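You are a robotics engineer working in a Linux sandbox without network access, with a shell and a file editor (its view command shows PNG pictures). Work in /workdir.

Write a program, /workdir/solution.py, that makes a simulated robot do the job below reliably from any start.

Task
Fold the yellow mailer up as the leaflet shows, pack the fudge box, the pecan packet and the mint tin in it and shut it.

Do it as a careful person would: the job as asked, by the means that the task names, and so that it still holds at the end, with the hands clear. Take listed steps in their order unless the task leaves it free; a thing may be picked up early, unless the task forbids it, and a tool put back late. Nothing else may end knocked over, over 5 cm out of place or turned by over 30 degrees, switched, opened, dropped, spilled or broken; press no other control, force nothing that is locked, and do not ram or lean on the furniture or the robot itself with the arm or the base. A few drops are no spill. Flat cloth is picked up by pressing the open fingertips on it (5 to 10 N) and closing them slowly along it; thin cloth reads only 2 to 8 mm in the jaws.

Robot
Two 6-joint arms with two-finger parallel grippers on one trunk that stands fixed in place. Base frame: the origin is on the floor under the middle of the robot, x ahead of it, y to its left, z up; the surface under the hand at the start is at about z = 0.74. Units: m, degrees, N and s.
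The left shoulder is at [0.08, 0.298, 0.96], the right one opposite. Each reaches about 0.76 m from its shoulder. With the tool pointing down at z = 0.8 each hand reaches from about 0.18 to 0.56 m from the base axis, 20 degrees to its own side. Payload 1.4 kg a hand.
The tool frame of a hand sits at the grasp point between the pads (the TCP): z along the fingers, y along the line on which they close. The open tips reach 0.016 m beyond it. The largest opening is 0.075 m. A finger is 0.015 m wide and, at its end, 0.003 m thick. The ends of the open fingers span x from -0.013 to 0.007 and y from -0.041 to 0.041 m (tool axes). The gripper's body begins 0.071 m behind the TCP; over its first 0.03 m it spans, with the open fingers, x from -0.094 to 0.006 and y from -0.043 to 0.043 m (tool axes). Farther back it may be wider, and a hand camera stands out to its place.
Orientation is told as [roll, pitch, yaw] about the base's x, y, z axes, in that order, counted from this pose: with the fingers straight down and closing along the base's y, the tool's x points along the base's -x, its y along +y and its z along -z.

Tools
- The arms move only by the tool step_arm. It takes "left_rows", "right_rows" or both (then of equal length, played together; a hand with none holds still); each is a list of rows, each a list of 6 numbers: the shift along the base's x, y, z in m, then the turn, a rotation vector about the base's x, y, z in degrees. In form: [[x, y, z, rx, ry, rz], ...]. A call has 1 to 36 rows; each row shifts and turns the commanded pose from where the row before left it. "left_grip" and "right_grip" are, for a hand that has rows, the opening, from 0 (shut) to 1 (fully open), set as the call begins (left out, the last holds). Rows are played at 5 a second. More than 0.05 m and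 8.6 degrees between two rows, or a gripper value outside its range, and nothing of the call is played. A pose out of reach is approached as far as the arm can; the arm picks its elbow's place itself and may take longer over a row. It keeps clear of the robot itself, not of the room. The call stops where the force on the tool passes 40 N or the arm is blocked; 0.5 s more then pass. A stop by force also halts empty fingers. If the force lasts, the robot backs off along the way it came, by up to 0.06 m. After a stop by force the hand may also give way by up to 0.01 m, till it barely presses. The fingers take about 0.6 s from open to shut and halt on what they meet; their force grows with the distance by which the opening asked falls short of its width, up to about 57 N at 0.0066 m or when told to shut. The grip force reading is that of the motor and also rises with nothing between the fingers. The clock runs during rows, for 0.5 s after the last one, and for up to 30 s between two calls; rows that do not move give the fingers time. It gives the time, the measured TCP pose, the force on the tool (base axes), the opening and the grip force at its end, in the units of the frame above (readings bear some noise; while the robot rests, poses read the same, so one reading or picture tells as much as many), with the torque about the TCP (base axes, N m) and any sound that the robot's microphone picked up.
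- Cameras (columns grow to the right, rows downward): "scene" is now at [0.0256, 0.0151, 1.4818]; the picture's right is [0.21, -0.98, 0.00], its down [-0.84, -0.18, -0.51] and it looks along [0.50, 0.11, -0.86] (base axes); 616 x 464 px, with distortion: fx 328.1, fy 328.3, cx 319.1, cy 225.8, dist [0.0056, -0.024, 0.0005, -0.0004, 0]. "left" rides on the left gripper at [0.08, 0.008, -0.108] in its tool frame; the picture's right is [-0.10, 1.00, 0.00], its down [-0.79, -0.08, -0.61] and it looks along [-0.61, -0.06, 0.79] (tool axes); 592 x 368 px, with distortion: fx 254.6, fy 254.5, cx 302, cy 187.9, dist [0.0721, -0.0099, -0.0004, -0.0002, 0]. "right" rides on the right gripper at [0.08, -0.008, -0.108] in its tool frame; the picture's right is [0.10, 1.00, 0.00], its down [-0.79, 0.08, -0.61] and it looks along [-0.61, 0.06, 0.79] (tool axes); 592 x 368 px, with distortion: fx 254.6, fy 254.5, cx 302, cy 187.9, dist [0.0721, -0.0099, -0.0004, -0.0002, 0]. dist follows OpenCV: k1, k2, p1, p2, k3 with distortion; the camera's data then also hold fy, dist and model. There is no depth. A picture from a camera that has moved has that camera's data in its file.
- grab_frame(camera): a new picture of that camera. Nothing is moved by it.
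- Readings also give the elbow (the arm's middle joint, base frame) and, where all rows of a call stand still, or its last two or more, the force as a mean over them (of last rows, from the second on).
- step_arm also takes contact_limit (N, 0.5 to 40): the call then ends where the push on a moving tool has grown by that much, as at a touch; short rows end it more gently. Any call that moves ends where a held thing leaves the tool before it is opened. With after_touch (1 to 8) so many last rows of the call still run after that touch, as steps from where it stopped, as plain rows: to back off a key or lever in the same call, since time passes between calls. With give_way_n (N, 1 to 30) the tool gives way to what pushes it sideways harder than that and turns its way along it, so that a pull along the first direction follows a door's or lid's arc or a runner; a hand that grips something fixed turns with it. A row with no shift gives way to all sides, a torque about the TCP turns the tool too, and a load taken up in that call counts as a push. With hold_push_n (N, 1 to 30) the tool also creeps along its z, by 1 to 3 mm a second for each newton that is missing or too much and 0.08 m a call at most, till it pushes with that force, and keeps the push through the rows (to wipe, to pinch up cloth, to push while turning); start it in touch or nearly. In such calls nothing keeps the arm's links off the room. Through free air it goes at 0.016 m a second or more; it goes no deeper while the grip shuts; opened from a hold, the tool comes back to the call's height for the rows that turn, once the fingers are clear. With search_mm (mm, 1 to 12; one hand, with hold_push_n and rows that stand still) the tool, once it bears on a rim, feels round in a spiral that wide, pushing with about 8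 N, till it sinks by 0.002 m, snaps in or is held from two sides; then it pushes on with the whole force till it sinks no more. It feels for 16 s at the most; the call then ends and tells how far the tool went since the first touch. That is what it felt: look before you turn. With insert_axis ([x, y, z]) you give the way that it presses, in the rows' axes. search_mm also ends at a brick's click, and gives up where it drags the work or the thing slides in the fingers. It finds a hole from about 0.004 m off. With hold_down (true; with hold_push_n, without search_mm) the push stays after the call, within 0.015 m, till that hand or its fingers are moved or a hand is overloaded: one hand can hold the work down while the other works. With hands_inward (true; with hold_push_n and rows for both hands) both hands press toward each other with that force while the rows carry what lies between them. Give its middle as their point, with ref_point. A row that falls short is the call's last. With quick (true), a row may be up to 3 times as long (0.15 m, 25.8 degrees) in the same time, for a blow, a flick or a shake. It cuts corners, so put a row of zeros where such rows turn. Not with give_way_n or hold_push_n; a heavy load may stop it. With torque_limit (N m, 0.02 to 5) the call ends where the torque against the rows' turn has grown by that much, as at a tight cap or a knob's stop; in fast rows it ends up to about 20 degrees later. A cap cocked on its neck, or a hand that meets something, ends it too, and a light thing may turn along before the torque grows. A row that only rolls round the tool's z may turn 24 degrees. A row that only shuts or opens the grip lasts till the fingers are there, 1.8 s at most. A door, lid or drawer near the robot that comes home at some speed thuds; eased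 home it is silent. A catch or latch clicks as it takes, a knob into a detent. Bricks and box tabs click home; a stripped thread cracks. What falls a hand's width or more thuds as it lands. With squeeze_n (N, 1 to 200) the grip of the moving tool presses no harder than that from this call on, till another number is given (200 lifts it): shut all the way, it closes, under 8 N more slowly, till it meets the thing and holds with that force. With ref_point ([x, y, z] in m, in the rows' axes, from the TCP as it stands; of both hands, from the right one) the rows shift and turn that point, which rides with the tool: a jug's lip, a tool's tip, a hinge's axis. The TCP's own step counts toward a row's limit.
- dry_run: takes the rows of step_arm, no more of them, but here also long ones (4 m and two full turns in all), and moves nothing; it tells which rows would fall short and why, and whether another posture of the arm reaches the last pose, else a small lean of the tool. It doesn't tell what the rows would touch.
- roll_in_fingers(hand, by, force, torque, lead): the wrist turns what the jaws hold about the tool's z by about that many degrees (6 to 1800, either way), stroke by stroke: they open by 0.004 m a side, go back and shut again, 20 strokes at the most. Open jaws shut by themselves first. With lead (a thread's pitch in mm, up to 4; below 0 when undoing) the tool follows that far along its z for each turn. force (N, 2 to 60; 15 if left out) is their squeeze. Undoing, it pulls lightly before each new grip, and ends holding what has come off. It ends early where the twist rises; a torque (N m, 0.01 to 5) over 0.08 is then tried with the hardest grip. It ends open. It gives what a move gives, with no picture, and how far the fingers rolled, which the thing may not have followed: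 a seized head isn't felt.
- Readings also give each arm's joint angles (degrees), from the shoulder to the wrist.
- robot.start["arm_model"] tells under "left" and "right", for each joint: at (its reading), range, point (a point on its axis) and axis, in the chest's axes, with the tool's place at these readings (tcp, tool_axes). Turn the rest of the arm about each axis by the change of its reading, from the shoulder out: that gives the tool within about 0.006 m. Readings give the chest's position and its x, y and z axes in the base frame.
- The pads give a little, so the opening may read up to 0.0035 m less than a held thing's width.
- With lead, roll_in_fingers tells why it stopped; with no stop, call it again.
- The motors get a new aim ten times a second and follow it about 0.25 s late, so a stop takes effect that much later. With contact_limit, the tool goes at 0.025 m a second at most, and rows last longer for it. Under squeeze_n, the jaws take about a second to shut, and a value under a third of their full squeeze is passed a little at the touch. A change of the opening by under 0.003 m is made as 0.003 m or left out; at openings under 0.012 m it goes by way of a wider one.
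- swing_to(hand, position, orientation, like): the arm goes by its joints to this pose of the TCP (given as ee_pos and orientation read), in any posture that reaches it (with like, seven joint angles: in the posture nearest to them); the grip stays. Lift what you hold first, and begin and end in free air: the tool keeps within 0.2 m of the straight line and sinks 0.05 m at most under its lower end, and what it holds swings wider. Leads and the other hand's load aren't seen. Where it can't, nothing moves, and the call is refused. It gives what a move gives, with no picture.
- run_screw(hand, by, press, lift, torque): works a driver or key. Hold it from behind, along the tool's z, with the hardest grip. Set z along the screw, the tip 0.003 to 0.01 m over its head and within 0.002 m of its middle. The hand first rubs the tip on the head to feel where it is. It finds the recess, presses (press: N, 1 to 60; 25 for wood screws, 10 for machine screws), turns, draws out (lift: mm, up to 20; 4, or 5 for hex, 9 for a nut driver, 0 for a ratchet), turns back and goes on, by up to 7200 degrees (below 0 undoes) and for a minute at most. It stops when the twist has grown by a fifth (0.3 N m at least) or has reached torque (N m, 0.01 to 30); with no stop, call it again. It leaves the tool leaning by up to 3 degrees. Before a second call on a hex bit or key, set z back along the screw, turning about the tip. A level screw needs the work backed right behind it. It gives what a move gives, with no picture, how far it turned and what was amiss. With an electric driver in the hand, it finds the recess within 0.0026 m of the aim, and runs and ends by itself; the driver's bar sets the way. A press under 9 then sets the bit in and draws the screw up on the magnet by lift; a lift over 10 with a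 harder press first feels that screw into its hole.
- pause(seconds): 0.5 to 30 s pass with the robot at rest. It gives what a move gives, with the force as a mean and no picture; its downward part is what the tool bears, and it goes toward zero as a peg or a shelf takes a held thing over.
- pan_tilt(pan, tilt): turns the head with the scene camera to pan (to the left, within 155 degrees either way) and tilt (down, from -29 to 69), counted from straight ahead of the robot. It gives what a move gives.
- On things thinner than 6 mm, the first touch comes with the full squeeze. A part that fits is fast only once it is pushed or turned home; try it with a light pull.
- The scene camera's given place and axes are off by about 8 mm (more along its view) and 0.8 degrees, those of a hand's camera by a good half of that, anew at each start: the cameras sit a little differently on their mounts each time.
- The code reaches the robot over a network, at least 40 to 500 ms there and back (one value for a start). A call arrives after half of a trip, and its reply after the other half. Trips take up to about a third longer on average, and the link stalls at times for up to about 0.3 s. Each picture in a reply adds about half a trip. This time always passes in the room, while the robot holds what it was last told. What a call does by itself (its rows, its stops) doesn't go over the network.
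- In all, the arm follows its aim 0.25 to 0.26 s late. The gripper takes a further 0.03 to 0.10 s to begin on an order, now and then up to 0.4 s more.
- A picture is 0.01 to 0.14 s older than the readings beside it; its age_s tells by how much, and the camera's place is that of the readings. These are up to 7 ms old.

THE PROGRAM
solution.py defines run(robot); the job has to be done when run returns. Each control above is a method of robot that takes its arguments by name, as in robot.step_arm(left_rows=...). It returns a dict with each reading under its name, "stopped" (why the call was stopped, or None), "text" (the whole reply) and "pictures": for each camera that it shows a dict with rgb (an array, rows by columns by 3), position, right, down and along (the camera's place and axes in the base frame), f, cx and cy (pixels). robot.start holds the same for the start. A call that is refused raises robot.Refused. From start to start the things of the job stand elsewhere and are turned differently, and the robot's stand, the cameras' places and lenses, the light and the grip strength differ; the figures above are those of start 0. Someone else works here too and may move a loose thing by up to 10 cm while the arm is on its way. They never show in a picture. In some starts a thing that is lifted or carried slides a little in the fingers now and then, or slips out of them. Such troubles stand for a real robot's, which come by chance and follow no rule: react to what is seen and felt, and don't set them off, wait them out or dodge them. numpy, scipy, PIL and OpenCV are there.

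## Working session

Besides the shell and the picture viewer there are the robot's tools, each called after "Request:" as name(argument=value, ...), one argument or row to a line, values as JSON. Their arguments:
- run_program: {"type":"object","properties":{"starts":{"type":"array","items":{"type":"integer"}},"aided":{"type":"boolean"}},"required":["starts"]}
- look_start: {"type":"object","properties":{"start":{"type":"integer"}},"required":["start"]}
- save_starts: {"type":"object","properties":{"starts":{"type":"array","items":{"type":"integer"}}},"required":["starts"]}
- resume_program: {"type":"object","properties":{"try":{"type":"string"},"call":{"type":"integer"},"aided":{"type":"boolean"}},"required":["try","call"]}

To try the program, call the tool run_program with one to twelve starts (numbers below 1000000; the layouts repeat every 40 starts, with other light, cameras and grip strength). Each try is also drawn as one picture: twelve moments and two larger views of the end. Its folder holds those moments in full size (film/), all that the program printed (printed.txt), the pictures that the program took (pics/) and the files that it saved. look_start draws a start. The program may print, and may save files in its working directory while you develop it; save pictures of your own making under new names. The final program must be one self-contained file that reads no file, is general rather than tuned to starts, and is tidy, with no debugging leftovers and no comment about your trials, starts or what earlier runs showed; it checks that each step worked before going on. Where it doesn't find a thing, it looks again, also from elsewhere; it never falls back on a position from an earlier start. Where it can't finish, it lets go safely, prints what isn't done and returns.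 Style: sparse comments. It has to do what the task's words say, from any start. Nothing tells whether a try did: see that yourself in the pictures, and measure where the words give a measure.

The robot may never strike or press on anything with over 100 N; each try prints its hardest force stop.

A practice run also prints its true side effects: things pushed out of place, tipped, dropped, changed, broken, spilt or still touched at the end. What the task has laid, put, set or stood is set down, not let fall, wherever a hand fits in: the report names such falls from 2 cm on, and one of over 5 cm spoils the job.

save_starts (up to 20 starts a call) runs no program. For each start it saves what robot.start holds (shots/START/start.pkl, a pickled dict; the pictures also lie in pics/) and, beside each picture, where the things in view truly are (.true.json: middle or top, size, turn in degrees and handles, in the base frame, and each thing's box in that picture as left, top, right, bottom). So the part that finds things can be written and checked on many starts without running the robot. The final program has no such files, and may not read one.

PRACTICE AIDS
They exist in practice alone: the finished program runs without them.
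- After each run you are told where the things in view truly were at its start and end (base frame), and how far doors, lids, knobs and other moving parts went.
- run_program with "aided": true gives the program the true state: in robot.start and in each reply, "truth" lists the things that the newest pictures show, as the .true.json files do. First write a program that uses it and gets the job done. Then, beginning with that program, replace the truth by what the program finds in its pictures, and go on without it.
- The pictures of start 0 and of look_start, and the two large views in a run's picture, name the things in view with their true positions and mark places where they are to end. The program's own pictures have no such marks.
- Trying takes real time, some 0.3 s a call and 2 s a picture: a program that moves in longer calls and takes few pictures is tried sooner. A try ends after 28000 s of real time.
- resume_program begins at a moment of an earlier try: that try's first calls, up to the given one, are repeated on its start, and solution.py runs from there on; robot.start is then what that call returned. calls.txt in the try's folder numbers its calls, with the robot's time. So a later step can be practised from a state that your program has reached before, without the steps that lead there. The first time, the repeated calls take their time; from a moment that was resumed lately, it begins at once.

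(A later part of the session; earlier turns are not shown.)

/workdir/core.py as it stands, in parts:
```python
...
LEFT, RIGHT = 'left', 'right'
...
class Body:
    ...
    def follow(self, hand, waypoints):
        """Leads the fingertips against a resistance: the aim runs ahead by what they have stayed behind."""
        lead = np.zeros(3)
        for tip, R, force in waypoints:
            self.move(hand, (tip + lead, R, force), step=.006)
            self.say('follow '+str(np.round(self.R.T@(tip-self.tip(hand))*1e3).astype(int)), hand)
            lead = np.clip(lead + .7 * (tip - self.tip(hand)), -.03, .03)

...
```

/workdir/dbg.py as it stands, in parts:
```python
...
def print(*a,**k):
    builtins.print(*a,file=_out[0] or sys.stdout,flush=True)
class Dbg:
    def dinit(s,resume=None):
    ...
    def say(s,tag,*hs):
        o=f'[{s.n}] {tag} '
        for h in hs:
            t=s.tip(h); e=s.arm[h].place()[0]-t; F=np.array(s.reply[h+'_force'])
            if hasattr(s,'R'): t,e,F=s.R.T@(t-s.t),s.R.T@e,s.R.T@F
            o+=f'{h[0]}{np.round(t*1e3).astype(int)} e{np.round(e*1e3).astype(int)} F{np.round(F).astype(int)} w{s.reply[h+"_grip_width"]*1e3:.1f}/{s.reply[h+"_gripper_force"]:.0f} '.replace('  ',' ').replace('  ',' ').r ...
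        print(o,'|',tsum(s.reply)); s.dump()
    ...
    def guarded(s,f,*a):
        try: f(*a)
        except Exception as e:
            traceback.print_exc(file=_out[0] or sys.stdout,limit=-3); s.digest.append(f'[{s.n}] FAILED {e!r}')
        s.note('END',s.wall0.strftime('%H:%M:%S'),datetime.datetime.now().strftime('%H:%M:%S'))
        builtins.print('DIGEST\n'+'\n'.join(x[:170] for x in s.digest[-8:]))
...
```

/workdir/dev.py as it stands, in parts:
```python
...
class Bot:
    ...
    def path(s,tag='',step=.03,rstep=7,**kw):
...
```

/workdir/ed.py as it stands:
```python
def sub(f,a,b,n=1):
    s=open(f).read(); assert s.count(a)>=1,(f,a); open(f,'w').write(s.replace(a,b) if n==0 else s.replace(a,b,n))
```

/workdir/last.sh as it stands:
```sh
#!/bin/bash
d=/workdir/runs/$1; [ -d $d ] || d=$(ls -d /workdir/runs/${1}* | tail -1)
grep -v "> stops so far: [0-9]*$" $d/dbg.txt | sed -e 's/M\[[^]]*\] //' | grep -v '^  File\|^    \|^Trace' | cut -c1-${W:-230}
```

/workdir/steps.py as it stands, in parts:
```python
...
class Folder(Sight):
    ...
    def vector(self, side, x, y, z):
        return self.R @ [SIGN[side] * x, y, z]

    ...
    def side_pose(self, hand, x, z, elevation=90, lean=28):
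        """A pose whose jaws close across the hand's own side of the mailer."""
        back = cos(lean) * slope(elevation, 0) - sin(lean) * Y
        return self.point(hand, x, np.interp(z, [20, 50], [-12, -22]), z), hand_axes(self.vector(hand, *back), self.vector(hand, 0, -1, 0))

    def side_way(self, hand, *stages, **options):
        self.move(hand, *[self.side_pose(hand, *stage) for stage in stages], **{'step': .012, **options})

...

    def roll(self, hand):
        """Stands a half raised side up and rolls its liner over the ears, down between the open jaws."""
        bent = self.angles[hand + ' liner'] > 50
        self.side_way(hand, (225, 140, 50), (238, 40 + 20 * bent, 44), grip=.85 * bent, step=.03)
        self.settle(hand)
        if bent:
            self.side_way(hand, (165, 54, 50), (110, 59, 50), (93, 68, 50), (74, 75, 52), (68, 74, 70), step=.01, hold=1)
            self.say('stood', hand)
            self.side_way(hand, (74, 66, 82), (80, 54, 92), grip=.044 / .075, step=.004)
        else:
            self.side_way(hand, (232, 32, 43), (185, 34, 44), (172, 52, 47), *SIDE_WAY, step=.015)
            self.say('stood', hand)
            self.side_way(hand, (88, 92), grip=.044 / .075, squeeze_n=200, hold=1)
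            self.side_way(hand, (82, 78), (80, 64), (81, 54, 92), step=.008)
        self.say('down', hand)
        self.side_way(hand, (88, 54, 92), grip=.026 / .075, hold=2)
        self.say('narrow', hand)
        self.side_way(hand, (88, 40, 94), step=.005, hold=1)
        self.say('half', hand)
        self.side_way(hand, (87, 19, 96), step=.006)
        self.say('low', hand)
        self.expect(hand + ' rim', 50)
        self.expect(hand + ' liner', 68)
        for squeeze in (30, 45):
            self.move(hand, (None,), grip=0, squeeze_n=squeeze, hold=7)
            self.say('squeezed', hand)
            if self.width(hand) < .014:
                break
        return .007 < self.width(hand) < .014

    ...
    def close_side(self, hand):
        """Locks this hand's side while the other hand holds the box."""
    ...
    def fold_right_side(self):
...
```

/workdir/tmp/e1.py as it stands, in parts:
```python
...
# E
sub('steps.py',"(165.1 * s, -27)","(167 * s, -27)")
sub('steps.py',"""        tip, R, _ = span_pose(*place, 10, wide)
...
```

```bash
cd /workdir && cat lk.sh; cat dbg.py; W=170 ./lk.sh 110_start14 | head -90
```

```text
W=220 ./last.sh $1 | sed -E 's/ (lw|rw|L|T|lfe|rfe|lbe|rbe'"${2:+|$2}"')=[-0-9.]+//g; s/follow \[[^]]*\]//; s/ y-?[0-9]+ t0//; s/stops so far: [0-9]+//; s/  +/ /g' | cut -c1-160
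import sys,pickle,glob,os,time,traceback,datetime
from core import *
from dev import tsum,SH
np.set_printoptions(precision=4,suppress=True,linewidth=200)
def readlog(d):
    f=open((glob.glob(f'/workdir/runs/{d}/log.pkl') or sorted(glob.glob(f'/workdir/runs/{d}*/log.pkl')))[0],'rb'); o=[]
    while True:
        try: o.append(pickle.load(f))
        except Exception: return o
_out=[None]
import builtins
def print(*a,**k):
    builtins.print(*a,file=_out[0] or sys.stdout,flush=True)
class Dbg:
    def dinit(s,resume=None):
        s.n=0; s.log=open('log.pkl','wb'); s.fake=type(s.robot).__name__=='Fake'; s.digest=[]; s.wall0=datetime.datetime.now()
        if not s.fake: _out[0]=open('dbg.txt','w')
        if isinstance(resume,list):
            def gap(r):
                e=[e for e in readlog(r[0]) if e['n']<=r[1]][-1]['d']
                return np.abs(np.array(e['start']['chest position'])-s.robot.start['chest position']).sum()*1e3+sum(np.abs(np.array(e['reply'][h+'_ee_pos'])-s.robot.start[h+'_ee_pos']).sum()*1e3 for h in HANDS)+abs(e['reply']['time']-s.robot.start['time'])/20
            resume=min(resume,key=gap); print('resumed',resume)
        if resume:
            L=readlog(resume[0]); last=[e for e in L if e['n']<=resume[1] and e['name']!='state' or e['n']==resume[1] and len(resume)>2 and e['args']==resume[2]][-1]
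            last=[e for e in L if e['n']<=resume[1]][-1] if len(resume)==2 else last
            pickle.dump(last,s.log)
            s.__dict__.update(last['d']); s.n=resume[1]; s.digest=[]
            b=glob.glob(f'/workdir/runs/{resume[0]}*/backdrop.pkl')
            if b: s.backdrop=pickle.load(open(b[0],'rb')); pickle.dump(s.backdrop,open('backdrop.pkl','wb'))
            if s.fake:
                for h in HANDS: s.robot.c[h]=list(s.arm[h].command); s.robot.q[h]=s.arm[h].q
    def dump(s,name='state',a=None):
        d={k:v for k,v in s.__dict__.items() if k not in('robot','log','n','fake','backdrop','digest','wall0','left_to_do') and not callable(v)}; d['reply']={k:v for k,v in s.reply.items() if k not in('pictures','arm_model')}
        pickle.dump(dict(n=s.n,name=name,args=a,d=d),s.log); s.log.flush()
    def call(s,name,**a):
        r=super().call(name,**a); s.n+=1
        s.dump(name,a)
        if name=='grab_frame' and not s.fake:
            p=r['pictures'][a['camera']]; pickle.dump(p,open(f"p{s.n:03d}_{a['camera']}.pkl",'wb'))
        ex=' '.join(l for l in r['text'].split('\n') if not l.startswith(('time','left_','right_','chest','head','left joints','right joints')))
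        ex=re.sub(r'stops so far: \d+(, the hardest at \d+ N)?','',ex)
        if ex.strip() and name!='grab_frame': print(f'  <{s.n}>',ex[:200])
        return r
    def say(s,tag,*hs):
        o=f'[{s.n}] {tag} '
        for h in hs:
            t=s.tip(h); e=s.arm[h].place()[0]-t; F=np.array(s.reply[h+'_force'])
            if hasattr(s,'R'): t,e,F=s.R.T@(t-s.t),s.R.T@e,s.R.T@F
            o+=f'{h[0]}{np.round(t*1e3).astype(int)} e{np.round(e*1e3).astype(int)} F{np.round(F).astype(int)} w{s.reply[h+"_grip_width"]*1e3:.1f}/{s.reply[h+"_gripper_force"]:.0f} '.replace('  ',' ').replace('  ',' ').replace('[ ','[')
        print(o,'|',tsum(s.reply)); s.dump()
    def truthpose(s):
        for t in s.reply.get('truth',[]):
            if t['name']=='yellow mailer': return np.array([*t['centre'][:2],.74]),turn(Z,t['yaw'])
    def surveyed(s):
        s.gauge=(np.zeros(3),np.eye(3))
        if s.truthpose(): t,R=s.truthpose(); G=s.R@R.T; s.gauge=(s.t-G@t,G); s.note('SURVEY gauge',(s.t-t)*1e3,np.degrees(rotvec(G))[2:],'foot',s.foot[:,:2].ravel())
        pickle.dump(s.backdrop,open('backdrop.pkl','wb'))
    def note(s,*a):
        o=f"[{s.n}] {s.reply.get('time',0):.0f}s "+' '.join(str(np.round(np.array(x,float),2) if isinstance(x,(tuple,np.ndarray)) else x) for x in a); print(o); s.dump('state',str(a[0]))
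        if a[0] in('TROUBLE','END'): s.digest.append(o+' | '+tsum(s.reply))
    def seen(s,shape,share):
        o=f'[{s.n}] see q{share:.2f} '
        if s.truthpose() and hasattr(s,'gauge'):
            t,R=s.truthpose(); t,R=s.gauge[0]+s.gauge[1]@t,s.gauge[1]@R
            e=R.T@(shape.t-t)*1e3; a=wrap(shape.yaw-np.degrees(np.arctan2(R[1,0],R[0,0]))); o+=f'err({e[0]:.1f},{e[1]:.1f},{a:.1f}) '
            if np.linalg.norm(e)+2*abs(a)>9: s.digest.append(o)
        o+=f'moved {np.linalg.norm(shape.t-s.t)*1e3:.0f}/{wrap(shape.yaw-s.yaw()):.0f} '+' '.join(f'{SHORT[n]}~{shape.angles[n]:.0f}' for n,d in s.doubts.items() if d>5)
        print(o,'|',tsum(s.reply))
    def seen_item(s,name,score,middle,yaw):
        o=f'[{s.n}] item {name} {score:.2f} {middle[:2].round(3)} {yaw:.0f}'
        for t in s.reply.get('truth',[]):
            if t['name']==name: o+=f" err{np.round((middle-s.gauge[0]-s.gauge[1]@t['centre'])[:2]*1e3)} {wrap(yaw-t['yaw'],180):.0f} tilt {t['tilt']}"
        print(o)
    def guarded(s,f,*a):
        try: f(*a)
        except Exception as e:
            traceback.print_exc(file=_out[0] or sys.stdout,limit=-3); s.digest.append(f'[{s.n}] FAILED {e!r}')
        s.note('END',s.wall0.strftime('%H:%M:%S'),datetime.datetime.now().strftime('%H:%M:%S'))
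        builtins.print('DIGEST\n'+'\n'.join(x[:170] for x in s.digest[-8:]))
NAMES={'front wall':'front','back wall':'back','lid':'lid','tuck flap':'flap'}
for h in HANDS: NAMES.update({f'{h} front ear':f'{h} front ear',f'{h} back ear':f'{h} back ear',f'{h} outer wall':f'{h} wall',f'{h} wall top':f'{h} rim',f'{h} inner wall':f'{h} liner',f'{h} lid wing':f'{h} wing'})
SHORT={v:SH[k] for k,v in NAMES.items()}
def where(s): return '>'.join(f.name for f in traceback.extract_tb(sys.exc_info()[2])[2:])
Dbg.where=where
def rest_of_work(s,first):
    real=s.insist; on=[False]
    def insist(step,*a,**k):
        on[0]|=(step.__name__,*a)[:len(first.split())]==tuple(first.split())
        if on[0]: return real(step,*a,**k)
    s.insist=insist; s.surveyed=lambda:None; call=s.call; s.call=lambda n,**k: call(n,**k) if n!='pan_tilt' else None
    s.work(); del s.insist,s.surveyed,s.call
Dbg.rest_of_work=rest_of_work
[1] 1s STEP survey
[36] 62s SURVEY gauge [-1.76 -6.88 0. ] [-1.03] foot [ 0.68 -0.39 0.68 -0.01]
[36] 62s STEP clear_table
[37] see q0.98 err(-0.1,-0.1,0.0) moved 0/0 | 
[38] item mint tin 2.09 [ 0.488 -0.429] 92 err[2. 1.] 2 tilt 0
[38] item pecan packet 2.44 [0.506 0.119] 14 err[-2. 0.] -2 tilt 0
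[38] item fudge box 2.47 [0.288 0.314] 32 err[-5. -3.] 0 tilt 0
[42] item pecan packet 2.46 [0.508 0.123] 196 err[0. 4.] 0 tilt 0
[43] l[-297 141 47] e[-1 1 -1] F[0 1 0] w75.0/0 | 
[44] l[-300 144 37] e[0 1 -1] F[0 -2 0] w75.0/0 | 
[45] l[-300 153 34] e[0 -6 -6] F[0 -2 1] w75.0/0 | 
[46] l[-302 146 5] e[-1 0 -2] F[-1 1 0] w75.0/0 | 
[47] grip l[-304 145 3] e[1 1 0] F[0 0 4] w49.3/13 | 
[50] set l[-535 95 3] e[2 5 2] F[1 1 5] w49.3/14 | 
[54] see q0.98 err(-0.2,-0.0,0.0) moved 0/0 | 
[58] item fudge box 2.56 [0.284 0.322] 210 err[-9. 5.] -2 tilt 0
[59] l[-453 -114 44] e[-1 5 2] F[1 1 1] w75.0/0 | 
[60] l[-454 -112 35] e[-1 6 3] F[1 0 1] w75.0/0 | 
[61] l[-455 -108 29] e[-1 5 1] F[0 -1 1] w75.0/0 | 
[62] l[-454 -107 6] e[-1 3 1] F[0 0 2] w75.0/0 | 
[63] grip l[-454 -108 4] e[-1 3 3] F[-1 0 3] w47.8/12 | 
[66] set l[-518 -86 5] e[-1 6 -1] F[2 -1 7] w47.8/13 | 
[70] see q0.98 err(-0.1,-0.1,0.0) moved 0/-0 | 
[70] 116s STEP raise_wall front
[70] 116s lead [9. 4.05] [ 0.39 -0.05 145. ] right right back ear -18 1
[73] see q0.98 err(-0.2,0.1,0.0) moved 0/0 | 
[78] caught r[115 78 4] e[-5 4 -4] F[1 -1 11] w59.0/5 | 
[79] rolled r[105 79 24] e[-2 3 -1] F[1 -1 13] w46.3/5 | 
[82] caught r[117 78 4] e[-7 4 -4] F[2 -2 10] w46.2/9 | 
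[83] rolled r[105 79 23] e[-6 3 -5] F[1 0 13] w45.8/8 | 
[86] spanned r[132 83 95] e[2 -5 2] F[-1 -1 0] w63.8/0 | 
[87] see q0.98 err(-0.2,-0.9,0.1) moved 2/1 | 
[89] see q0.98 err(0.0,-0.8,0.1) moved 0/-0 | 
[91] low r[131 74 17] e[1 7 0] F[2 -2 4] w44.8/0 | 
[92] scooped r[108 79 19] e[-1 2 -1] F[-1 1 -2] w44.9/0 | 
[93] pinched r[103 82 28] e[4 -1 -3] F[0 -1 -1] w2.2/50 | 
[95] let go r[102 82 41] e[-10 -1 -11] F[-3 0 2] w2.2/50 | 
[100] see q0.98 err(-0.9,0.6,0.2) moved 3/0 rbe~50 | 
[100] 175s lead [ 0. -19.99] [ 0.42 0.06 145. ] left right back ear 0 -1
[102] see q0.98 err(-1.1,0.7,0.2) moved 0/-0 rbe~52 | 
[105] pinched l[106 85 26] e[0 -1 -1] F[0 1 3] w2.2/50 | 
[106] let go l[92 85 32] e[1 -1 -2] F[-1 2 0] w2.2/50 | 
[111] see q0.98 err(-1.9,1.2,-0.1) moved 7/1 rbe~50 | 
[114] see q0.98 err(-2.5,1.8,0.0) moved 1/0 rbe~50 | 
[119] caught l[-114 -79 5] e[4 -3 -5] F[-3 -1 14] w53.8/10 | 
[120] rolled l[-99 -79 16] e[-3 -3 5] F[0 0 11] w34.7/0 | 
[126] caught l[-114 -81 5] e[4 -1 -5] F[-1 -1 14] w56.2/7 | 
[127] rolled l[-105 -80 20] e[2 -2 2] F[0 0 11] w45.2/9 | 
[130] caught l[-117 -81 6] e[7 -1 -6] F[-1 -2 13] w46.1/6 | 
[131] rolled l[-106 -80 21] e[7 -2 -2] F[-1 0 13] w42.7/10 | 
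[134] spanned l[-135 -76 87] e[0 -2 7] F[0 -1 -1] w64.7/0 | 
[136] see q0.98 err(-1.3,1.0,0.7) moved 1/-0 rbe~49 | 
[138] see q0.98 err(-1.4,0.9,0.6) moved 0/-0 rbe~49 | 
[140] low r[-132 -90 20] e[0 1 -1] F[-2 1 1] w45.1/0 | 
[141] scooped r[-106 -90 20] e[0 1 -1] F[-1 2 0] w45.1/0 | 
[142] pinched r[-97 -90 36] e[-10 1 -11] F[2 -1 2] w2.2/50 | 
[144] top r[-114 -16 28] e[-5 -11 -3] F[-3 2 8] w2.2/50 | y99 t1 F=140 lo=1 ro=-2 
[145] back r[-121 -52 34] e[1 -6 1] F[0 -1 -1] w2.0/50 | F=80 
[145] let go r[-121 -52 34] e[1 -6 1] F[0 -1 -1] w2.0/50 | F=80 
[150] see q0.98 err(-1.3,0.2,0.8) moved 19/-5 rbe~49 | F=72 
[150] 276s STEP raise_wall back
[150] 276s lead [17. 3.9] [ 0.36 0.05 34.92] right front -18 1
[152] see q0.98 err(-1.1,0.3,0.8) moved 0/-0 rbe~49 | F=72 
[155] pinched r[36 -68 46] e[1 0 -1] F[-1 0 3] w2.6/50 | F=72 
[156] let go r[34 -58 49] e[3 0 -2] F[0 -2 1] w2.6/50 | F=84 
[161] see q0.97 err(0.4,-0.7,0.7) moved 3/1 rbe~46 | F=72 
[161] 301s lead [ 0. -10.47] [ 0.39 0.06 -35. ] right front 0 -1
[163] see q0.97 err(0.2,-1.4,0.6) moved 1/-0 rbe~46 | F=72 
[166] pinched r[40 -64 46] e[0 -4 -1] F[-2 -1 0] w2.5/50 | F=71 
[167] let go r[41 -56 50] e[-1 -2 -3] F[3 1 -1] w2.5/50 | y-124 t1 F=83 
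[172] see q0.97 err(0.9,-1.6,-0.0) moved 2/-0 rbe~47 | F=72 
[174] see q0.97 err(0.8,-1.6,-0.0) moved 0/0 rbe~47 | F=72 
[177] pinched r[107 87 26] e[0 1 0] F[1 1 2] w2.2/50 | F=72 
[179] top r[111 10 26] e[7 18 -1] F[2 -3 10] w2.3/50 | F=70 B=140 
[180] back r[120 68 36] e[-1 -5 -1] F[-1 -2 1] w2.2/50 | y-79 t2 F=70 B=76 ro=2 
[180] let go r[120 68 36] e[-1 -5 -1] F[-1 -2 1] w2.2/50 | y-79 t2 F=70 B=76 ro=2 
[185] see q0.97 err(0.5,-2.1,0.5) moved 18/11 rbe~17 B~65 | F=70 
[185] 354s STEP fold_ears left
[187] see q0.97 err(0.4,-1.2,0.7) moved 1/0 rbe~20 B~66 | F=70 B=66 
[190] pinched r[62 -65 46] e[0 -3 -1] F[2 -2 1] w2.6/50 | F=71 B=66 
[193] see q0.98 err(0.5,-2.2,0.9) moved 2/-0 rbe~17 B~62 | F=77 B=63 
[193] held r[64 -61 46] e[-1 -3 0] F[0 -2 6] w2.6/50 | F=77 B=63 
[199] caught l[-206 -33 3] e[10 6 -3] F[-2 0 11] w50.6/4 | F=77 B=63 
[200] rolled l[-192 -30 23] e[13 3 -3] F[-4 0 11] w49.1/0 | F=77 B=63 
[206] caught l[-207 -32 2] e[8 5 -3] F[-2 0 10] w56.3/6 | F=77 B=62 
[207] rolled l[-191 -30 29] e[7 3 -8] F[-2 -2 14] w56.3/6 | F=77 B=62 lt=1 li=44 
[210] caught l[-208 -37 1] e[10 10 -2] F[-3 -2 11] w55.7/8 | F=77 B=62 lt=-5 li=5 
[211] rolled l[-193 -34 22] e[9 7 -1] F[-2 -1 11] w49.4/0 | F=77 B=62 lt=-5 li=5 
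[217] caught l[-202 -32 2] e[4 5 -1] F[-2 -1 10] w65.6/6 | F=77 B=62 li=14 
[218] rolled l[-191 -30 28] e[3 3 -4] F[-1 -2 13] w57.5/11 | F=77 B=62 lt=1 li=58 
```

```bash
cd /workdir && W=170 ./lk.sh 110_start14 | awk -F'[][]' '$2>=285 && $2<=385' | cut -c1-150 | head -75
```

```text
[285] see q0.97 err(0.1,-2.7,0.6) moved 3/1 B~52 rfe~78 | F=77 B=54 lo=40 lt=1 li=26 rt=-1 ri=18 
[288] low r[235 -17 8] e[2 5 2] F[0 -1 0] w0.0/0 | F=77 B=54 lo=40 lt=1 li=26 rt=-1 ri=18 
[289] under r[218 -15 8] e[-2 3 2] F[2 1 -2] w0.0/0 | F=77 B=54 lo=40 lt=1 li=26 rt=2 ri=22 
[290] stood r[90 -16 96] e[0 -6 -4] F[2 -1 2] w0.0/0 | F=77 B=54 lo=40 lt=1 li=26 ro=87.7 rt=6 ri=34 
[291] 556s STEP fold_left_side
[292] see q0.97 err(1.2,-2.1,0.7) moved 0/0 B~52 | F=77 B=54 lo=40 lt=1 li=26 ro=42 rt=1 ri=23 
[295] stood r[97 -21 53] e[-5 -1 -2] F[2 -2 3] w45.0/1 | F=77 B=54 lo=40 lt=1 li=26 ro=69.6 rt=2 ri=26 
[296] front l[-65 -56 45] e[4 -2 3] F[-1 -1 4] w2.6/50 r[99 -21 53] e[-7 -1 -2] F[2 -3 4] w45.0/0 | F=88 B=54 lo=36 lt=1 li=26 ro=68.4 rt=3 ri=28 
[297] pinched r[93 -17 58] e[-1 -5 -7] F[2 -4 5] w5.0/50 | F=88 B=54 lo=36 lt=1 li=26 ro=90.4 ri=5 
[302] see q0.97 err(-0.3,-1.8,0.4) moved 3/-0 B~52 | F=88 B=54 lo=36 lt=1 li=26 ro=90.4 ri=5 
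[306] pinched l[-100 53 46] e[3 1 2] F[-1 -1 3] w2.6/21 | F=88 B=54 lo=36 lt=1 li=26 ro=90.4 ri=4 
[307] upright l[-94 22 37] e[3 2 1] F[-1 0 5] w2.5/21 | F=88 B=91 lo=36 lt=1 li=26 ro=90.4 ri=4 
[313] see q0.98 err(1.2,-1.4,0.8) moved 1/0 B~91 | F=88 B=91 lt=1 li=26 ro=90.4 ri=4 
[316] stood l[-89 -18 94] e[-1 -4 -2] F[-2 -1 1] w0.0/38 | F=88 B=91 lo=89.8 lt=4 li=31 ro=90.4 ri=4 
[318] down l[-79 -19 58] e[-2 -3 -4] F[-2 -2 2] w44.4/0 | F=88 B=91 lo=90.3 lt=19 li=99.5 ro=90.4 ri=4 
[319] narrow l[-88 -18 57] e[0 -4 -3] F[2 1 2] w24.4/1 | F=88 B=91 lo=90.1 lt=17 li=120.5 ro=90.4 ri=4 
[320] half l[-87 -16 45] e[-1 -3 -5] F[-3 -3 5] w24.8/2 | F=88 B=91 lo=90.4 lt=16 li=134.1 ro=90.4 ri=4 
[321] low l[-88 -11 32] e[1 -1 -13] F[-3 -4 9] w25.3/4 | F=88 B=91 lo=90.4 lt=27 li=133.8 ro=90.4 ri=4 
[322] squeezed l[-95 -10 29] e[8 -2 -10] F[-7 -4 5] w12.0/28 | F=88 B=91 lo=90.5 lt=55 li=123.7 ro=90.4 ri=4 
[323] eased l[-92 -8 28] e[3 -6 -1] F[0 2 0] w16.2/2 | F=88 B=91 lo=90.4 lt=48 li=124.1 ro=90.4 ri=4 
[324] gripped l[-92 -9 28] e[3 -6 -1] F[-1 1 1] w13.4/7 | F=88 B=91 lo=90.4 lt=51 li=124.2 ro=90.4 ri=4 
[325] dragged l[-95 -16 10] e[6 2 5] F[-1 1 13] w10.1/6 | F=88 B=91 lo=90.4 lt=60.1 li=119.5 ro=90.4 ri=4 
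[327] eased l[-95 -16 23] e[6 1 4] F[0 1 -2] w16.3/1 | y-86 t1 F=88 B=90 lo=90.3 lt=51 li=122.4 ro=90.4 ri=4 
[328] gripped l[-97 -16 24] e[8 2 3] F[-2 1 -2] w12.2/5 | y-86 t1 F=88 B=91 lo=90.4 lt=56 li=121.7 ro=90.4 ri=4 
[329] dragged l[-99 -21 7] e[10 6 8] F[-3 1 12] w10.8/8 | F=88 B=90 lo=90.4 lt=60 li=119.7 ro=90.4 ri=4 
[331] eased l[-96 -18 19] e[7 4 8] F[0 0 -3] w16.0/2 | F=88 B=90 lo=90.4 lt=51 li=122.7 ro=90.4 ri=4 
[332] gripped l[-99 -18 21] e[10 4 6] F[-3 2 0] w10.1/10 | y-86 t1 F=88 B=90 lo=90.4 lt=58 li=121.0 ro=90.4 ri=4 
[333] dragged l[-99 -21 7] e[10 6 8] F[-3 0 14] w10.8/10 | F=88 B=91 lo=90.4 lt=60.3 li=119.3 ro=90.4 ri=4 
[336] off l[-88 -19 92] e[-2 -3 -4] F[1 0 -1] w22.7/0 | y-86 t1 F=88 B=91 lo=51 lt=34 li=74.8 ro=90.4 ri=4 
[338] l[-89 -23 78] e[2 1 0] F[0 0 1] w0.0/40 | y-86 t1 F=88 B=91 lo=50 lt=36 li=80.5 ro=90.4 ri=4 
[339] l[-89 -22 74] e[4 1 -2] F[-1 0 3] w0.0/39 | F=88 B=91 lo=50 lt=36 li=84.3 ro=90.4 ri=4 
[340] felt l[-89 -22 71] e[4 1 -12] F[-3 -2 12] w0.0/39 | F=88 B=91 lo=50 lt=36 li=84.3 ro=90.4 rt=-1 ri=4 
[341] seated l[-90 -25 68] e[4 4 -8] F[-2 -3 26] w0.0/39 | F=88 B=91 lo=50 lt=34 li=85.6 ro=90.4 rt=-1 ri=4 
[344] see q0.97 err(0.7,-1.8,0.7) moved 1/1 B~90 lo~47 | F=88 B=90 lo=50 lt=34 li=74.8 ro=90.4 rt=-1 ri=4 
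[344] 645s TROUBLE not locked left
[345] see q0.97 err(0.7,-1.7,0.7) moved 0/-0 B~90 lo~47 | F=88 B=90 lo=50 lt=34 li=74.8 ro=90.4 rt=-1 ri=4 
[348] stood l[-72 -21 72] e[4 -1 2] F[-2 -1 1] w63.5/0 | F=88 B=90 lo=86.0 lt=34 li=74.5 ro=90.4 rt=-1 ri=5 
[349] down l[-80 -20 55] e[0 -2 -1] F[-3 -2 0] w43.6/0 | F=88 B=90 lo=86.3 lt=38 li=88.2 ro=90.4 rt=-1 ri=5 
[350] narrow l[-89 -19 54] e[1 -3 0] F[1 1 0] w25.7/1 | F=88 B=90 lo=87.9 lt=43 li=102.0 ro=90.4 rt=-1 ri=5 
[351] half l[-87 -18 45] e[-1 -1 -5] F[-2 -3 4] w25.7/1 | F=88 B=90 lo=89.6 lt=46 li=106.8 ro=90.4 rt=-2 ri=5 
[352] low l[-89 -13 21] e[2 1 -2] F[-1 -3 2] w25.8/1 | F=88 B=90 lo=90.3 lt=48 li=118.0 ro=90.4 rt=-2 ri=5 
[353] squeezed l[-94 -11 20] e[7 -1 -1] F[-6 -3 7] w11.5/26 | F=88 B=90 lo=90.4 lt=58 li=121.2 ro=90.4 rt=-1 ri=5 
[354] eased l[-92 -14 24] e[3 -1 3] F[1 2 -1] w15.7/1 | F=88 B=90 lo=90.3 lt=52 li=121.8 ro=90.4 rt=-1 ri=5 
[355] gripped l[-94 -14 24] e[5 0 3] F[-1 0 0] w9.7/9 | F=88 B=90 lo=90.4 lt=59 li=120.8 ro=90.4 rt=-1 ri=5 
[356] dragged l[-93 -18 12] e[4 3 3] F[-3 0 15] w10.1/10 | F=88 B=90 lo=90.4 lt=60.3 li=119.3 ro=90.4 rt=-2 ri=5 
[358] eased l[-91 -15 22] e[2 0 5] F[0 0 -2] w15.8/2 | F=88 B=90 lo=90.2 lt=52 li=121.0 ro=90.4 rt=-1 ri=5 
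[359] gripped l[-94 -14 23] e[5 0 4] F[-2 0 1] w9.6/11 | y-85 t1 F=88 B=90 lo=90.4 lt=59 li=120.7 ro=90.4 rt=-1 ri=5 
[360] dragged l[-94 -18 11] e[5 3 4] F[-1 -1 15] w9.8/10 | F=88 B=90 lo=90.4 lt=60.4 li=119.2 ro=90.4 rt=-2 ri=5 
[362] eased l[-91 -15 24] e[2 1 3] F[0 1 -1] w16.0/1 | F=88 B=90 lo=90.2 lt=52 li=120.9 ro=90.4 rt=-1 ri=5 
[363] gripped l[-94 -15 25] e[5 0 2] F[-1 2 0] w9.8/7 | y-85 t1 F=88 B=90 lo=90.4 lt=58 li=120.9 ro=90.4 rt=-1 ri=5 
[364] dragged l[-94 -19 8] e[5 4 7] F[-2 1 11] w10.4/10 | F=88 B=90 lo=90.4 lt=60.7 li=118.9 ro=90.4 rt=-2 ri=5 
[367] off l[-91 -21 91] e[1 -1 -3] F[-1 0 -1] w23.2/0 | y-84 t4 F=88 B=90 lo=58 lt=35 li=75.7 ro=90.4 ri=4 
[369] l[-90 -21 82] e[3 -1 -4] F[-1 0 4] w0.0/38 | y-84 t3 F=88 B=90 lo=50 lt=36 li=83.6 ro=90.4 rt=-1 ri=4 
[370] l[-91 -21 77] e[5 -1 -7] F[-2 -2 7] w0.0/38 | y-84 t1 F=88 B=90 lo=51 lt=36 li=83.6 ro=90.4 rt=-3 ri=5 
[371] felt l[-91 -22 72] e[6 -1 -15] F[-2 -4 14] w0.0/38 | F=88 B=89 lo=52 lt=34 li=85.8 ro=90.4 rt=-4 ri=5 
[372] seated l[-91 -26 67] e[6 3 -9] F[-2 -4 28] w0.0/38 | F=88 B=89 lo=52 lt=29 li=91.2 ro=90.4 rt=-4 ri=5 
[375] see q0.97 err(5.1,0.0,-0.2) moved 7/1 B~89 lo~42 | y-84 t2 F=88 B=90 lo=51 lt=31 li=74.7 ro=90.4 rt=-3 ri=6 
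[375] 698s TROUBLE not locked left
[376] see q0.97 err(5.2,0.0,-0.1) moved 0/0 B~89 lo~42 | y-84 t2 F=88 B=90 lo=51 lt=31 li=74.7 ro=90.4 rt=-3 ri=6 
[379] stood l[-73 -23 70] e[5 1 4] F[-3 -1 0] w63.4/0 | y-84 t2 F=88 B=89 lo=87.0 lt=34 li=74.5 ro=90.4 rt=-2 ri=6 
[380] down l[-81 -21 55] e[1 -1 -1] F[-2 -1 1] w44.5/0 | y-84 t2 F=88 B=89 lo=87.1 lt=40 li=90.0 ro=90.4 rt=-2 ri=5 
[381] narrow l[-90 -21 54] e[2 -1 0] F[1 0 0] w25.0/1 | y-84 t2 F=88 B=89 lo=88.0 lt=45 li=106.3 ro=90.4 rt=-2 ri=5 
[382] half l[-89 -18 42] e[1 -1 -2] F[-1 -1 1] w25.0/1 | y-84 t1 F=88 B=89 lo=89.5 lt=48 li=110.4 ro=90.4 rt=-3 ri=6 
[383] low l[-90 -13 21] e[3 1 -2] F[-2 -1 3] w25.0/1 | y-84 t2 F=88 B=89 lo=90.3 lt=49 li=117.8 ro=90.4 rt=-3 ri=6 
[384] squeezed l[-95 -10 21] e[8 -2 -2] F[-7 -4 7] w10.1/28 | y-85 t2 F=88 B=89 lo=90.4 lt=58 li=121.1 ro=90.4 rt=-2 ri=6 
[385] eased l[-93 -13 24] e[4 -1 3] F[1 2 -1] w16.3/1 | y-84 t2 F=88 B=89 lo=90.2 lt=53 li=120.3 ro=90.4 rt=-2 ri=6 
```

```bash
cd /workdir && W=170 ./lk.sh 110_start13 | grep -A32 'STEP fold_left_side' | cut -c1-150; ls runs/110_start14 | head -20; ls runs/110_start14/pics | tail -30 | tr '\n' ' '
```

```text
[303] 623s STEP fold_left_side
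[304] see q0.97 err(0.6,-1.3,0.3) moved 0/0 B~58 | F=76 B=59 lo=42 lt=1 li=20 ro=42 rt=1 ri=22 
[307] stood r[96 -23 52] e[-4 1 -1] F[2 -2 2] w44.9/0 | F=76 B=59 lo=42 lt=1 li=20 ro=68.9 rt=2 ri=23 
[308] front l[-64 -57 47] e[4 -1 1] F[-3 -2 6] w2.5/55 r[97 -23 52] e[-5 1 -1] F[2 -2 2] w44.9/0 | F=88 B=59 lo=39 lt=1 li=20 ro=68.5 rt=2 ri=24 
[309] pinched r[92 -19 57] e[0 -3 -6] F[2 -3 4] w5.0/55 | F=88 B=59 lo=39 lt=1 li=20 ro=90.4 rt=1 ri=4 
[314] see q0.97 err(1.3,0.3,0.5) moved 3/0 B~59 | F=88 B=59 lo=39 lt=1 li=20 ro=90.4 rt=1 ri=4 
[318] pinched l[-101 47 45] e[3 1 2] F[-1 -1 3] w2.5/17 | F=88 B=59 lo=39 lt=1 li=20 ro=90.4 rt=1 ri=4 
[319] upright l[-94 25 37] e[3 0 2] F[1 3 2] w2.5/17 | F=88 B=89 lo=39 lt=1 li=20 ro=90.4 rt=1 ri=3 
[325] see q0.97 err(1.1,-0.7,0.6) moved 1/0 B~88 | F=88 B=89 lt=1 li=20 ro=90.4 rt=1 ri=3 
[328] stood l[-92 -19 93] e[2 -3 -1] F[-1 -1 1] w0.0/42 | F=88 B=88 lo=89.9 lt=4 li=22 ro=90.4 rt=1 ri=3 
[330] down l[-80 -17 59] e[-1 -5 -5] F[-2 -1 3] w43.5/0 | F=88 B=88 lo=90.0 lt=77.6 li=39 ro=90.4 rt=1 ri=3 
[331] narrow l[-86 -16 59] e[-2 -6 -5] F[1 1 3] w25.8/2 | F=88 B=88 lo=90.4 lt=91.7 li=40 ro=90.4 rt=1 ri=3 
[332] half l[-85 -13 49] e[-3 -5 -9] F[-2 -2 4] w25.8/1 | F=88 B=88 lo=90.4 lt=99.5 li=47 ro=90.4 rt=1 ri=3 
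[333] low l[-86 -8 33] e[-1 -4 -14] F[-4 -6 10] w26.7/5 | F=88 B=88 lo=90.4 lt=99.0 li=60.3 ro=90.4 rt=1 ri=3 
[334] squeezed l[-89 -7 33] e[2 -5 -14] F[-8 -5 12] w18.5/23 | F=88 B=88 lo=90.5 lt=75.1 li=94.4 ro=90.4 rt=1 ri=3 
[335] squeezed l[-93 -6 33] e[6 -6 -14] F[-9 -5 10] w10.9/43 | F=88 B=88 lo=90.4 lt=69.1 li=110.9 ro=90.4 rt=1 ri=3 
[336] eased l[-90 -6 29] e[1 -8 -2] F[-2 2 1] w14.5/5 | F=88 B=88 lo=90.4 lt=69.4 li=105.4 ro=90.4 rt=1 ri=3 
[337] gripped l[-92 -6 29] e[3 -8 -2] F[0 1 0] w9.7/11 | F=88 B=88 lo=90.4 lt=68.6 li=111.4 ro=90.4 rt=2 ri=3 
 <338> heard: click, click
[338] dragged l[-93 -10 11] e[4 -4 4] F[-1 2 11] w10.1/10 | F=88 B=88 lo=90.4 lt=80.7 li=99.6 ro=90.4 rt=2 ri=3 
[341] off l[-87 -20 89] e[-3 -2 -1] F[1 1 -1] w22.9/0 | F=88 B=88 lo=89.6 lt=80.7 li=98.6 ro=90.4 rt=1 ri=3 
[343] l[-88 -24 75] e[1 2 3] F[-1 0 2] w0.0/43 | F=88 B=88 lo=89.6 lt=80.8 li=98.5 ro=90.4 rt=1 ri=3 
[344] l[-88 -24 74] e[2 3 0] F[-1 -1 4] w0.0/42 | F=88 B=88 lo=89.6 lt=80.8 li=98.5 ro=90.4 rt=1 ri=3 
[345] felt l[-87 -24 73] e[1 3 -11] F[-1 -4 10] w0.0/42 | F=88 B=88 lo=90.4 lt=80.8 li=98.5 ro=90.4 rt=1 ri=3 
[346] seated l[-87 -26 70] e[0 5 -7] F[-2 -4 25] w0.0/43 | F=88 B=88 lo=90.4 lt=94.1 li=86.3 ro=90.4 rt=1 ri=3 
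[349] see q0.96 err(0.7,-0.7,0.6) moved 2/0 B~88 lo~89 | F=88 B=88 lt=92.9 ro=90.4 rt=1 ri=3 
[349] 706s STEP fold_right_side
[353] pinched l[-93 -25 44] e[3 4 4] F[-1 -2 3] w9.2/16 | F=88 B=88 lo=89.8 lt=93.6 li=86.8 ro=90.4 rt=1 ri=3 
[354] holds l[-92 -27 42] e[2 5 6] F[-1 -1 11] w9.2/16 | F=88 B=88 lo=89.8 lt=93.6 li=86.8 ro=90.4 rt=1 ri=3 
[359] see q0.97 err(1.2,-0.5,0.8) moved 1/0 ro~48 | F=88 B=88 lo=89.9 lt=93.6 li=86.8 rt=1 ri=18 
[362] stood r[90 -20 92] e[0 -2 0] F[1 -2 0] w0.0/43 | F=88 B=88 lo=90.0 lt=93.6 li=86.8 ro=89.5 rt=3 ri=18 
[364] down r[78 -17 60] e[3 -5 -6] F[2 -2 2] w44.5/0 | F=88 B=88 lo=90.0 lt=93.7 li=86.8 ro=89.9 rt=79.4 ri=38 
[365] narrow r[83 -15 60] e[5 -7 -6] F[-1 1 1] w23.9/3 | F=88 B=88 lo=90.1 lt=93.7 li=86.7 ro=90.1 rt=92.4 ri=40 
backdrop.pkl
calls.txt
dbg.txt
film
film.png
log.pkl
p003_scene.pkl
p005_left.pkl
p006_scene.pkl
p008_left.pkl
p009_scene.pkl
p011_left.pkl
p012_scene.pkl
p014_left.pkl
p015_scene.pkl
p017_left.pkl
p018_scene.pkl
p021_right.pkl
p022_scene.pkl
p024_right.pkl
303_scene.json 303_scene.png 310_scene.json 310_scene.png 317_scene.json 317_scene.png 324_scene.json 324_scene.png 334_scene.json 334_scene.png 345_scene.json 345_scene.png 377_scene.json 377_scene.png 378_scene.json 378_scene.png 409_scene.json 409_scene.png 410_scene.json 410_scene.png 441_scene.json 441_scene.png 442_scene.json 442_scene.png 475_scene.json 475_scene.png 476_scene.json 476_scene.png 511_scene.json 511_scene.png 
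```

```bash
cd /workdir && cat > tmp/down.py <<'E'
import glob,re,sys
for d in sorted(glob.glob('runs/1*_start*')+glob.glob('runs/09*_start*')):
    try: L=open(d+'/dbg.txt').read().split('\n')
    except: continue
    if any('resumed' in l for l in L[:2]): continue
    out=[]
    for h,a,b in (('l','lt','li'),('r','rt','ri')):
        g=lambda l,k:(re.search(r' '+k+r'=([-0-9.]+)',l) or [0,'0'])[1]
        rolled=[float(g(l,b)) for l in L if ' rolled '+h in l and ' B=' in l and float(g(l,b))>0 and abs(int(re.search(h+r'\[ ?(-?\d+)',l)[1]))>170]
        dn=[l for l in L if '] down '+h in l and g(l,a)!='0'][:1]
        if dn: out.append(f"{h}: rolls {[round(x) for x in rolled]} down {g(dn[0],a)}/{g(dn[0],b)}".ljust(52))
    if out: print(d[5:].ljust(12),*out)
E
python3 tmp/down.py | tail -42
```

```text
090_start0   l: rolls [] down 87.3/92.1                           r: rolls [] down 81.5/40                            
093_start0   l: rolls [44, 47] down 85.9/41                       r: rolls [44, 50] down 85.8/37                      
093_start3   l: rolls [45, 47] down 81.9/42                       r: rolls [41, 51] down 86.5/37                      
093_start4   l: rolls [42, 49] down 76.0/46                      
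093_start7   l: rolls [44, 47] down 81.0/42                       r: rolls [43, 47] down 91.9/33                      
104_start10  l: rolls [44, 51] down 80.0/43                       r: rolls [44, 45] down 87.0/33                      
104_start17  l: rolls [43, 54] down 78.0/48                       r: rolls [43, 50] down 77.8/42                      
105_start10  l: rolls [44, 51] down 79.4/43                       r: rolls [45, 48] down 80.1/40                      
105_start11  l: rolls [42, 49] down 70.2/46                       r: rolls [43, 54] down 77.2/46                      
105_start17  l: rolls [41, 51] down 11/109.7                     
105_start2   l: rolls [41, 47] down 83.0/39                       r: rolls [41, 52] down 74.7/46                      
105_start22  l: rolls [43, 53] down 17/107.3                     
105_start5   l: rolls [43, 47] down 81.0/42                       r: rolls [42, 47] down 92.5/33                      
105_start6   l: rolls [45, 50] down 80.3/45                       r: rolls [44, 49] down 87.3/37                      
106_start1   l: rolls [43, 48] down 77.8/44                       r: rolls [42, 49] down 66.2/58                      
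106_start11  l: rolls [42, 47] down 73.7/43                       r: rolls [42, 50] down 76.5/45                      
106_start12  l: rolls [44, 47] down 81.8/42                       r: rolls [44, 49] down 88.5/36                      
106_start17  l: rolls [43, 50] down 79.6/46                       r: rolls [43, 46] down 89.7/33                      
106_start2   l: rolls [43, 53] down 66.1/56                       r: rolls [42, 51] down 77.9/44                      
106_start22  l: rolls [42, 53] down 75.1/47                       r: rolls [44, 50] down 80.9/41                      
106_start25  l: rolls [41, 52] down 76.1/47                       r: rolls [43, 53] down 83.0/40                      
106_start4   l: rolls [42, 53] down 64.5/56                       r: rolls [42, 53] down 64.4/58                      
106_start5   l: rolls [43, 49] down 77.7/44                       r: rolls [43, 49] down 90.0/35                      
106_start6   l: rolls [45, 51] down 79.4/45                       r: rolls [43, 46] down 92.7/32                      
106_start8   l: rolls [44, 49] down 81.9/40                       r: rolls [44, 51] down 85.4/37                      
106_start9   l: rolls [43, 52] down 68.4/55                      
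110_start10  l: rolls [44, 48] down 78.5/41                       r: rolls [42, 47] down 79.2/38                      
110_start13  l: rolls [44, 45] down 77.6/39                       r: rolls [43, 50] down 79.4/38                      
110_start14  l: rolls [44, 5, 58] down 19/99.5                   
110_start15  l: rolls [42, 51] down 74.9/45                       r: rolls [43, 52] down 75.1/42                      
110_start18  l: rolls [44, 45] down 85.3/36                       r: rolls [43, 49] down 79.8/39                      
110_start19  l: rolls [38, 57] down 58/61.1                       r: rolls [44, 53] down 72.7/45                      
110_start20  l: rolls [43, 52] down 75.7/45                       r: rolls [42, 53] down 70.5/45                      
110_start21  l: rolls [42, 50] down 67.9/50                       r: rolls [43, 46] down 82.4/34                      
110_start23  l: rolls [44, 49] down 76.7/42                       r: rolls [44, 52] down 77.0/42                      
110_start24  l: rolls [44, 46] down 74.2/44                       r: rolls [43, 46] down 76.6/40                      
110_start26  l: rolls [42, 49] down 79.4/41                       r: rolls [42, 51] down 75.2/44                      
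```

```bash
cd /workdir && sed -n 1,60p see.py; cat tmp/shut_wrap.py; cat full.py
```

```text
from core import *
from scipy.ndimage import map_coordinates

TABLE = .74
MM = .001
HALF = 1.35
ITEMS = {'fudge box': (85, 48, 18), 'pecan packet': (75, 50, 17), 'mint tin': (70, 44, 17)}
REDNESS = {'fudge box': (-.04, .39), 'pecan packet': (.39, 2), 'mint tin': (-2, -.12)}
FINGER = (0, .01, .002), (.05, .052, .02), (.075, .105, .035), (.095, .105, .04)


def mirrored(half):
    return half + [(-x, y) for x, y in half[::-1]]


def make_panels():
    """Each panel's parent, a point and the direction of its crease, and its outline, in mm on the flat blank."""
    panels = {
        'base': (None, (0, 0), X, mirrored([(93.4, -54), (93.4, 54)])),
        'front': ('base', (0, -54), -X, mirrored([(4, -108.6), (9, -112.5), (11, -119), (90, -119), (90, -54)])),
        'back': ('base', (0, 54), X, mirrored([(90, 54), (90, 119)])),
        'lid': ('back', (0, 119), X, mirrored([(82, 119), (82, 223.7)])),
        'flap': ('lid', (0, 223.7), X, mirrored([(77, 223.7), (77, 264), (74.6, 273), (68, 279.4), (59, 281.8)]))}
    ear = [(90, 57), (136, 57), (138.3, 60), (138.3, 104), (116, 117), (90, 117.5)]
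    wing = [(82, 121), (95, 124), (110, 134), (125, 150), (137.7, 168), (137.7, 199), (82, 216.5)]
    for side, s in SIGN.items():
        for name, parent, outline in (
                ('front ear', 'front', [(x, -y) for x, y in ear]), ('back ear', 'back', ear), ('wing', 'lid', wing),
                ('wall', 'base', [(93.4, -55.4), (158.3, -55.4), (158.3, 55.4), (93.4, 55.4)]),
                ('rim', side + ' wall', [(158.3, -50.8), (165.1, -50.8), (165.1, 50.8), (158.3, 50.8)]),
                ('liner', side + ' rim', [(165.1, -50.8), (228, -49.5), (228, 49.5), (165.1, 50.8)])):
            panels[f'{side} {name}'] = parent, (s * outline[0][0], 0), -s * Y, [(s * x, y) for x, y in outline]
    for name, (parent, point, axis, outline) in panels.items():
        order = 1 if cv2.contourArea(np.float32(outline), True) > 0 else -1
        panels[name] = parent, np.r_[point, 0.], axis, np.c_[outline[::order], np.zeros(len(outline))]
    return panels


PANELS = make_panels()


def fold(angles):
    """Each panel's axes and origin in the mailer's frame."""
    frames = {'base': (np.eye(3), HALF * Z)}
    for name, (parent, point, axis, _) in PANELS.items():
        if parent:
            (R, t), bend = frames[parent], turn(axis, angles.get(name, 0))
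            frames[name] = R @ bend, t + R @ (point - bend @ point)
    return frames


def border(outline, step=4):
    """Points along an outline, with its directions and the outward ones."""
    marks = []
    for a, b in zip(outline, np.roll(outline, -1, 0)):
        n = max(1, int(np.linalg.norm(b - a) / step))
        marks += [(a + (b - a) * (k + .5) / n, unit(b - a), np.cross(unit(b - a), Z)) for k in range(n)]
    return np.swapaxes(marks, 0, 1)


import sys; sys.path.insert(0,'/workdir')
from dbg import *
from job import *
class B(Dbg,Job):
    def go(self):
        self.shut()
def run(robot):
    b=B(robot); b.dinit([('093_start0',421),('093_start3',494),('093_start7',423)]); b.guarded(b.go)
import sys; sys.path.insert(0,'/workdir')
from dbg import *
from job import *
class B(Dbg,Job): pass
def run(robot):
    b=B(robot); b.dinit(); b.guarded(b.work)
```

```bash
cd /workdir && python3 - <<'E'
from ed import sub
sub('steps.py', """            self.side_way(hand, (88, 92), grip=.044 / .075, squeeze_n=200, hold=1)
            self.side_way(hand, (82, 78), (80, 64), (81, 54, 92), step=.008)
        self.say('down', hand)
        self.side_way(hand, (88, 54, 92), grip=.026 / .075, hold=2)
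        self.say('narrow', hand)
        self.side_way(hand, (88, 40, 94), step=.005, hold=1)
        self.say('half', hand)
""", """            self.crease_rim(hand)
            self.side_way(hand, (80, 79), hold=1)
            self.say('raised', hand)
            self.side_way(hand, (82, 79), grip=.044 / .075, squeeze_n=200, hold=2)
            self.side_way(hand, (80, 64), (81, 54, 92), step=.008)
        self.say('down', hand)
        self.side_way(hand, (88, 54, 92), grip=.02 / .075, hold=2)
        self.say('narrow', hand)
        self.side_way(hand, (88, 46, 93), step=.005, hold=1)
        self.say('narrow2', hand)
        self.side_way(hand, (88, 40, 94), grip=.026 / .075, step=.005, hold=1)
        self.say('half', hand)
""")
sub('steps.py', """    def roll(self, hand):
""", """    def crease_rim(self, hand):
        \"\"\"Bends a standing side over close to its top; with a longer lever, the liner's crease might give way in place of the rim's.\"\"\"
        arc = (91, 85, 0, 0), (86, 83, 3, 3), (81, 78, 2, 5), (79, 71, 1, 6), (79, 66, 0, 6)
        self.follow(hand, [(*self.side_pose(hand, x, z, 88), self.vector(hand, -inward, 0, -down)) for x, z, inward, down in arc])
        self.arm[hand].force = np.zeros(6)

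    def roll(self, hand):
""")
E
cat > tmp/roll_wrap.py <<'E'
import sys; sys.path.insert(0,'/workdir')
from dbg import *
from job import *
class B(Dbg,Job):
    def go(self):
        self.close_side(LEFT)
        self.fold_right_side()
def run(robot):
    b=B(robot); b.dinit([('110_start14',312),('110_start13',324),('110_start19',int(open('/workdir/tmp/n19').read()))]); b.guarded(b.go)
E
grep -A8 'upright l' runs/110_start19/dbg.txt | head -3 | cut -c1-100; sed -n 310,316p runs/110_start14/calls.txt | cut -c1-120
```

```text
[303] upright l[-94 25 37] e[3 0 1] F[1 4 2] w2.7/21  | M[0.402, 0.014, 0.741] y-88 t0 F=88 B=91 lfe
[309] see q0.98 err(2.4,-1.1,-0.2) moved 5/-0 B~90 | M[0.404, 0.019, 0.741] y-88 t0 F=88 B=90 rfe=90
[312] stood l[-92 -19 92] e[2 -3 0] F[-1 -1 1] w0.0/39  | M[0.404, 0.019, 0.741] y-88 t0 F=88 B=90 l
310 588.2 s step_arm
311 589.4 s step_arm
312 591.0 s step_arm
313 591.1 s grab_frame
314 593.5 s step_arm
315 594.3 s swing_to
316 598.3 s step_arm
```

```bash
cd /workdir && sed -i "s/int(open('\/workdir\/tmp\/n19').read())/308/" tmp/roll_wrap.py && cp tmp/roll_wrap.py solution.py && sed -n 306,310p runs/110_start19/calls.txt; sed -n 322,326p runs/110_start13/calls.txt
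```

```text
306 571.8 s step_arm
307 573.0 s step_arm
308 574.7 s step_arm
309 574.7 s grab_frame
310 577.1 s step_arm
322 659.0 s step_arm
323 660.4 s step_arm
324 662.1 s step_arm
325 662.4 s grab_frame
326 665.1 s step_arm
```

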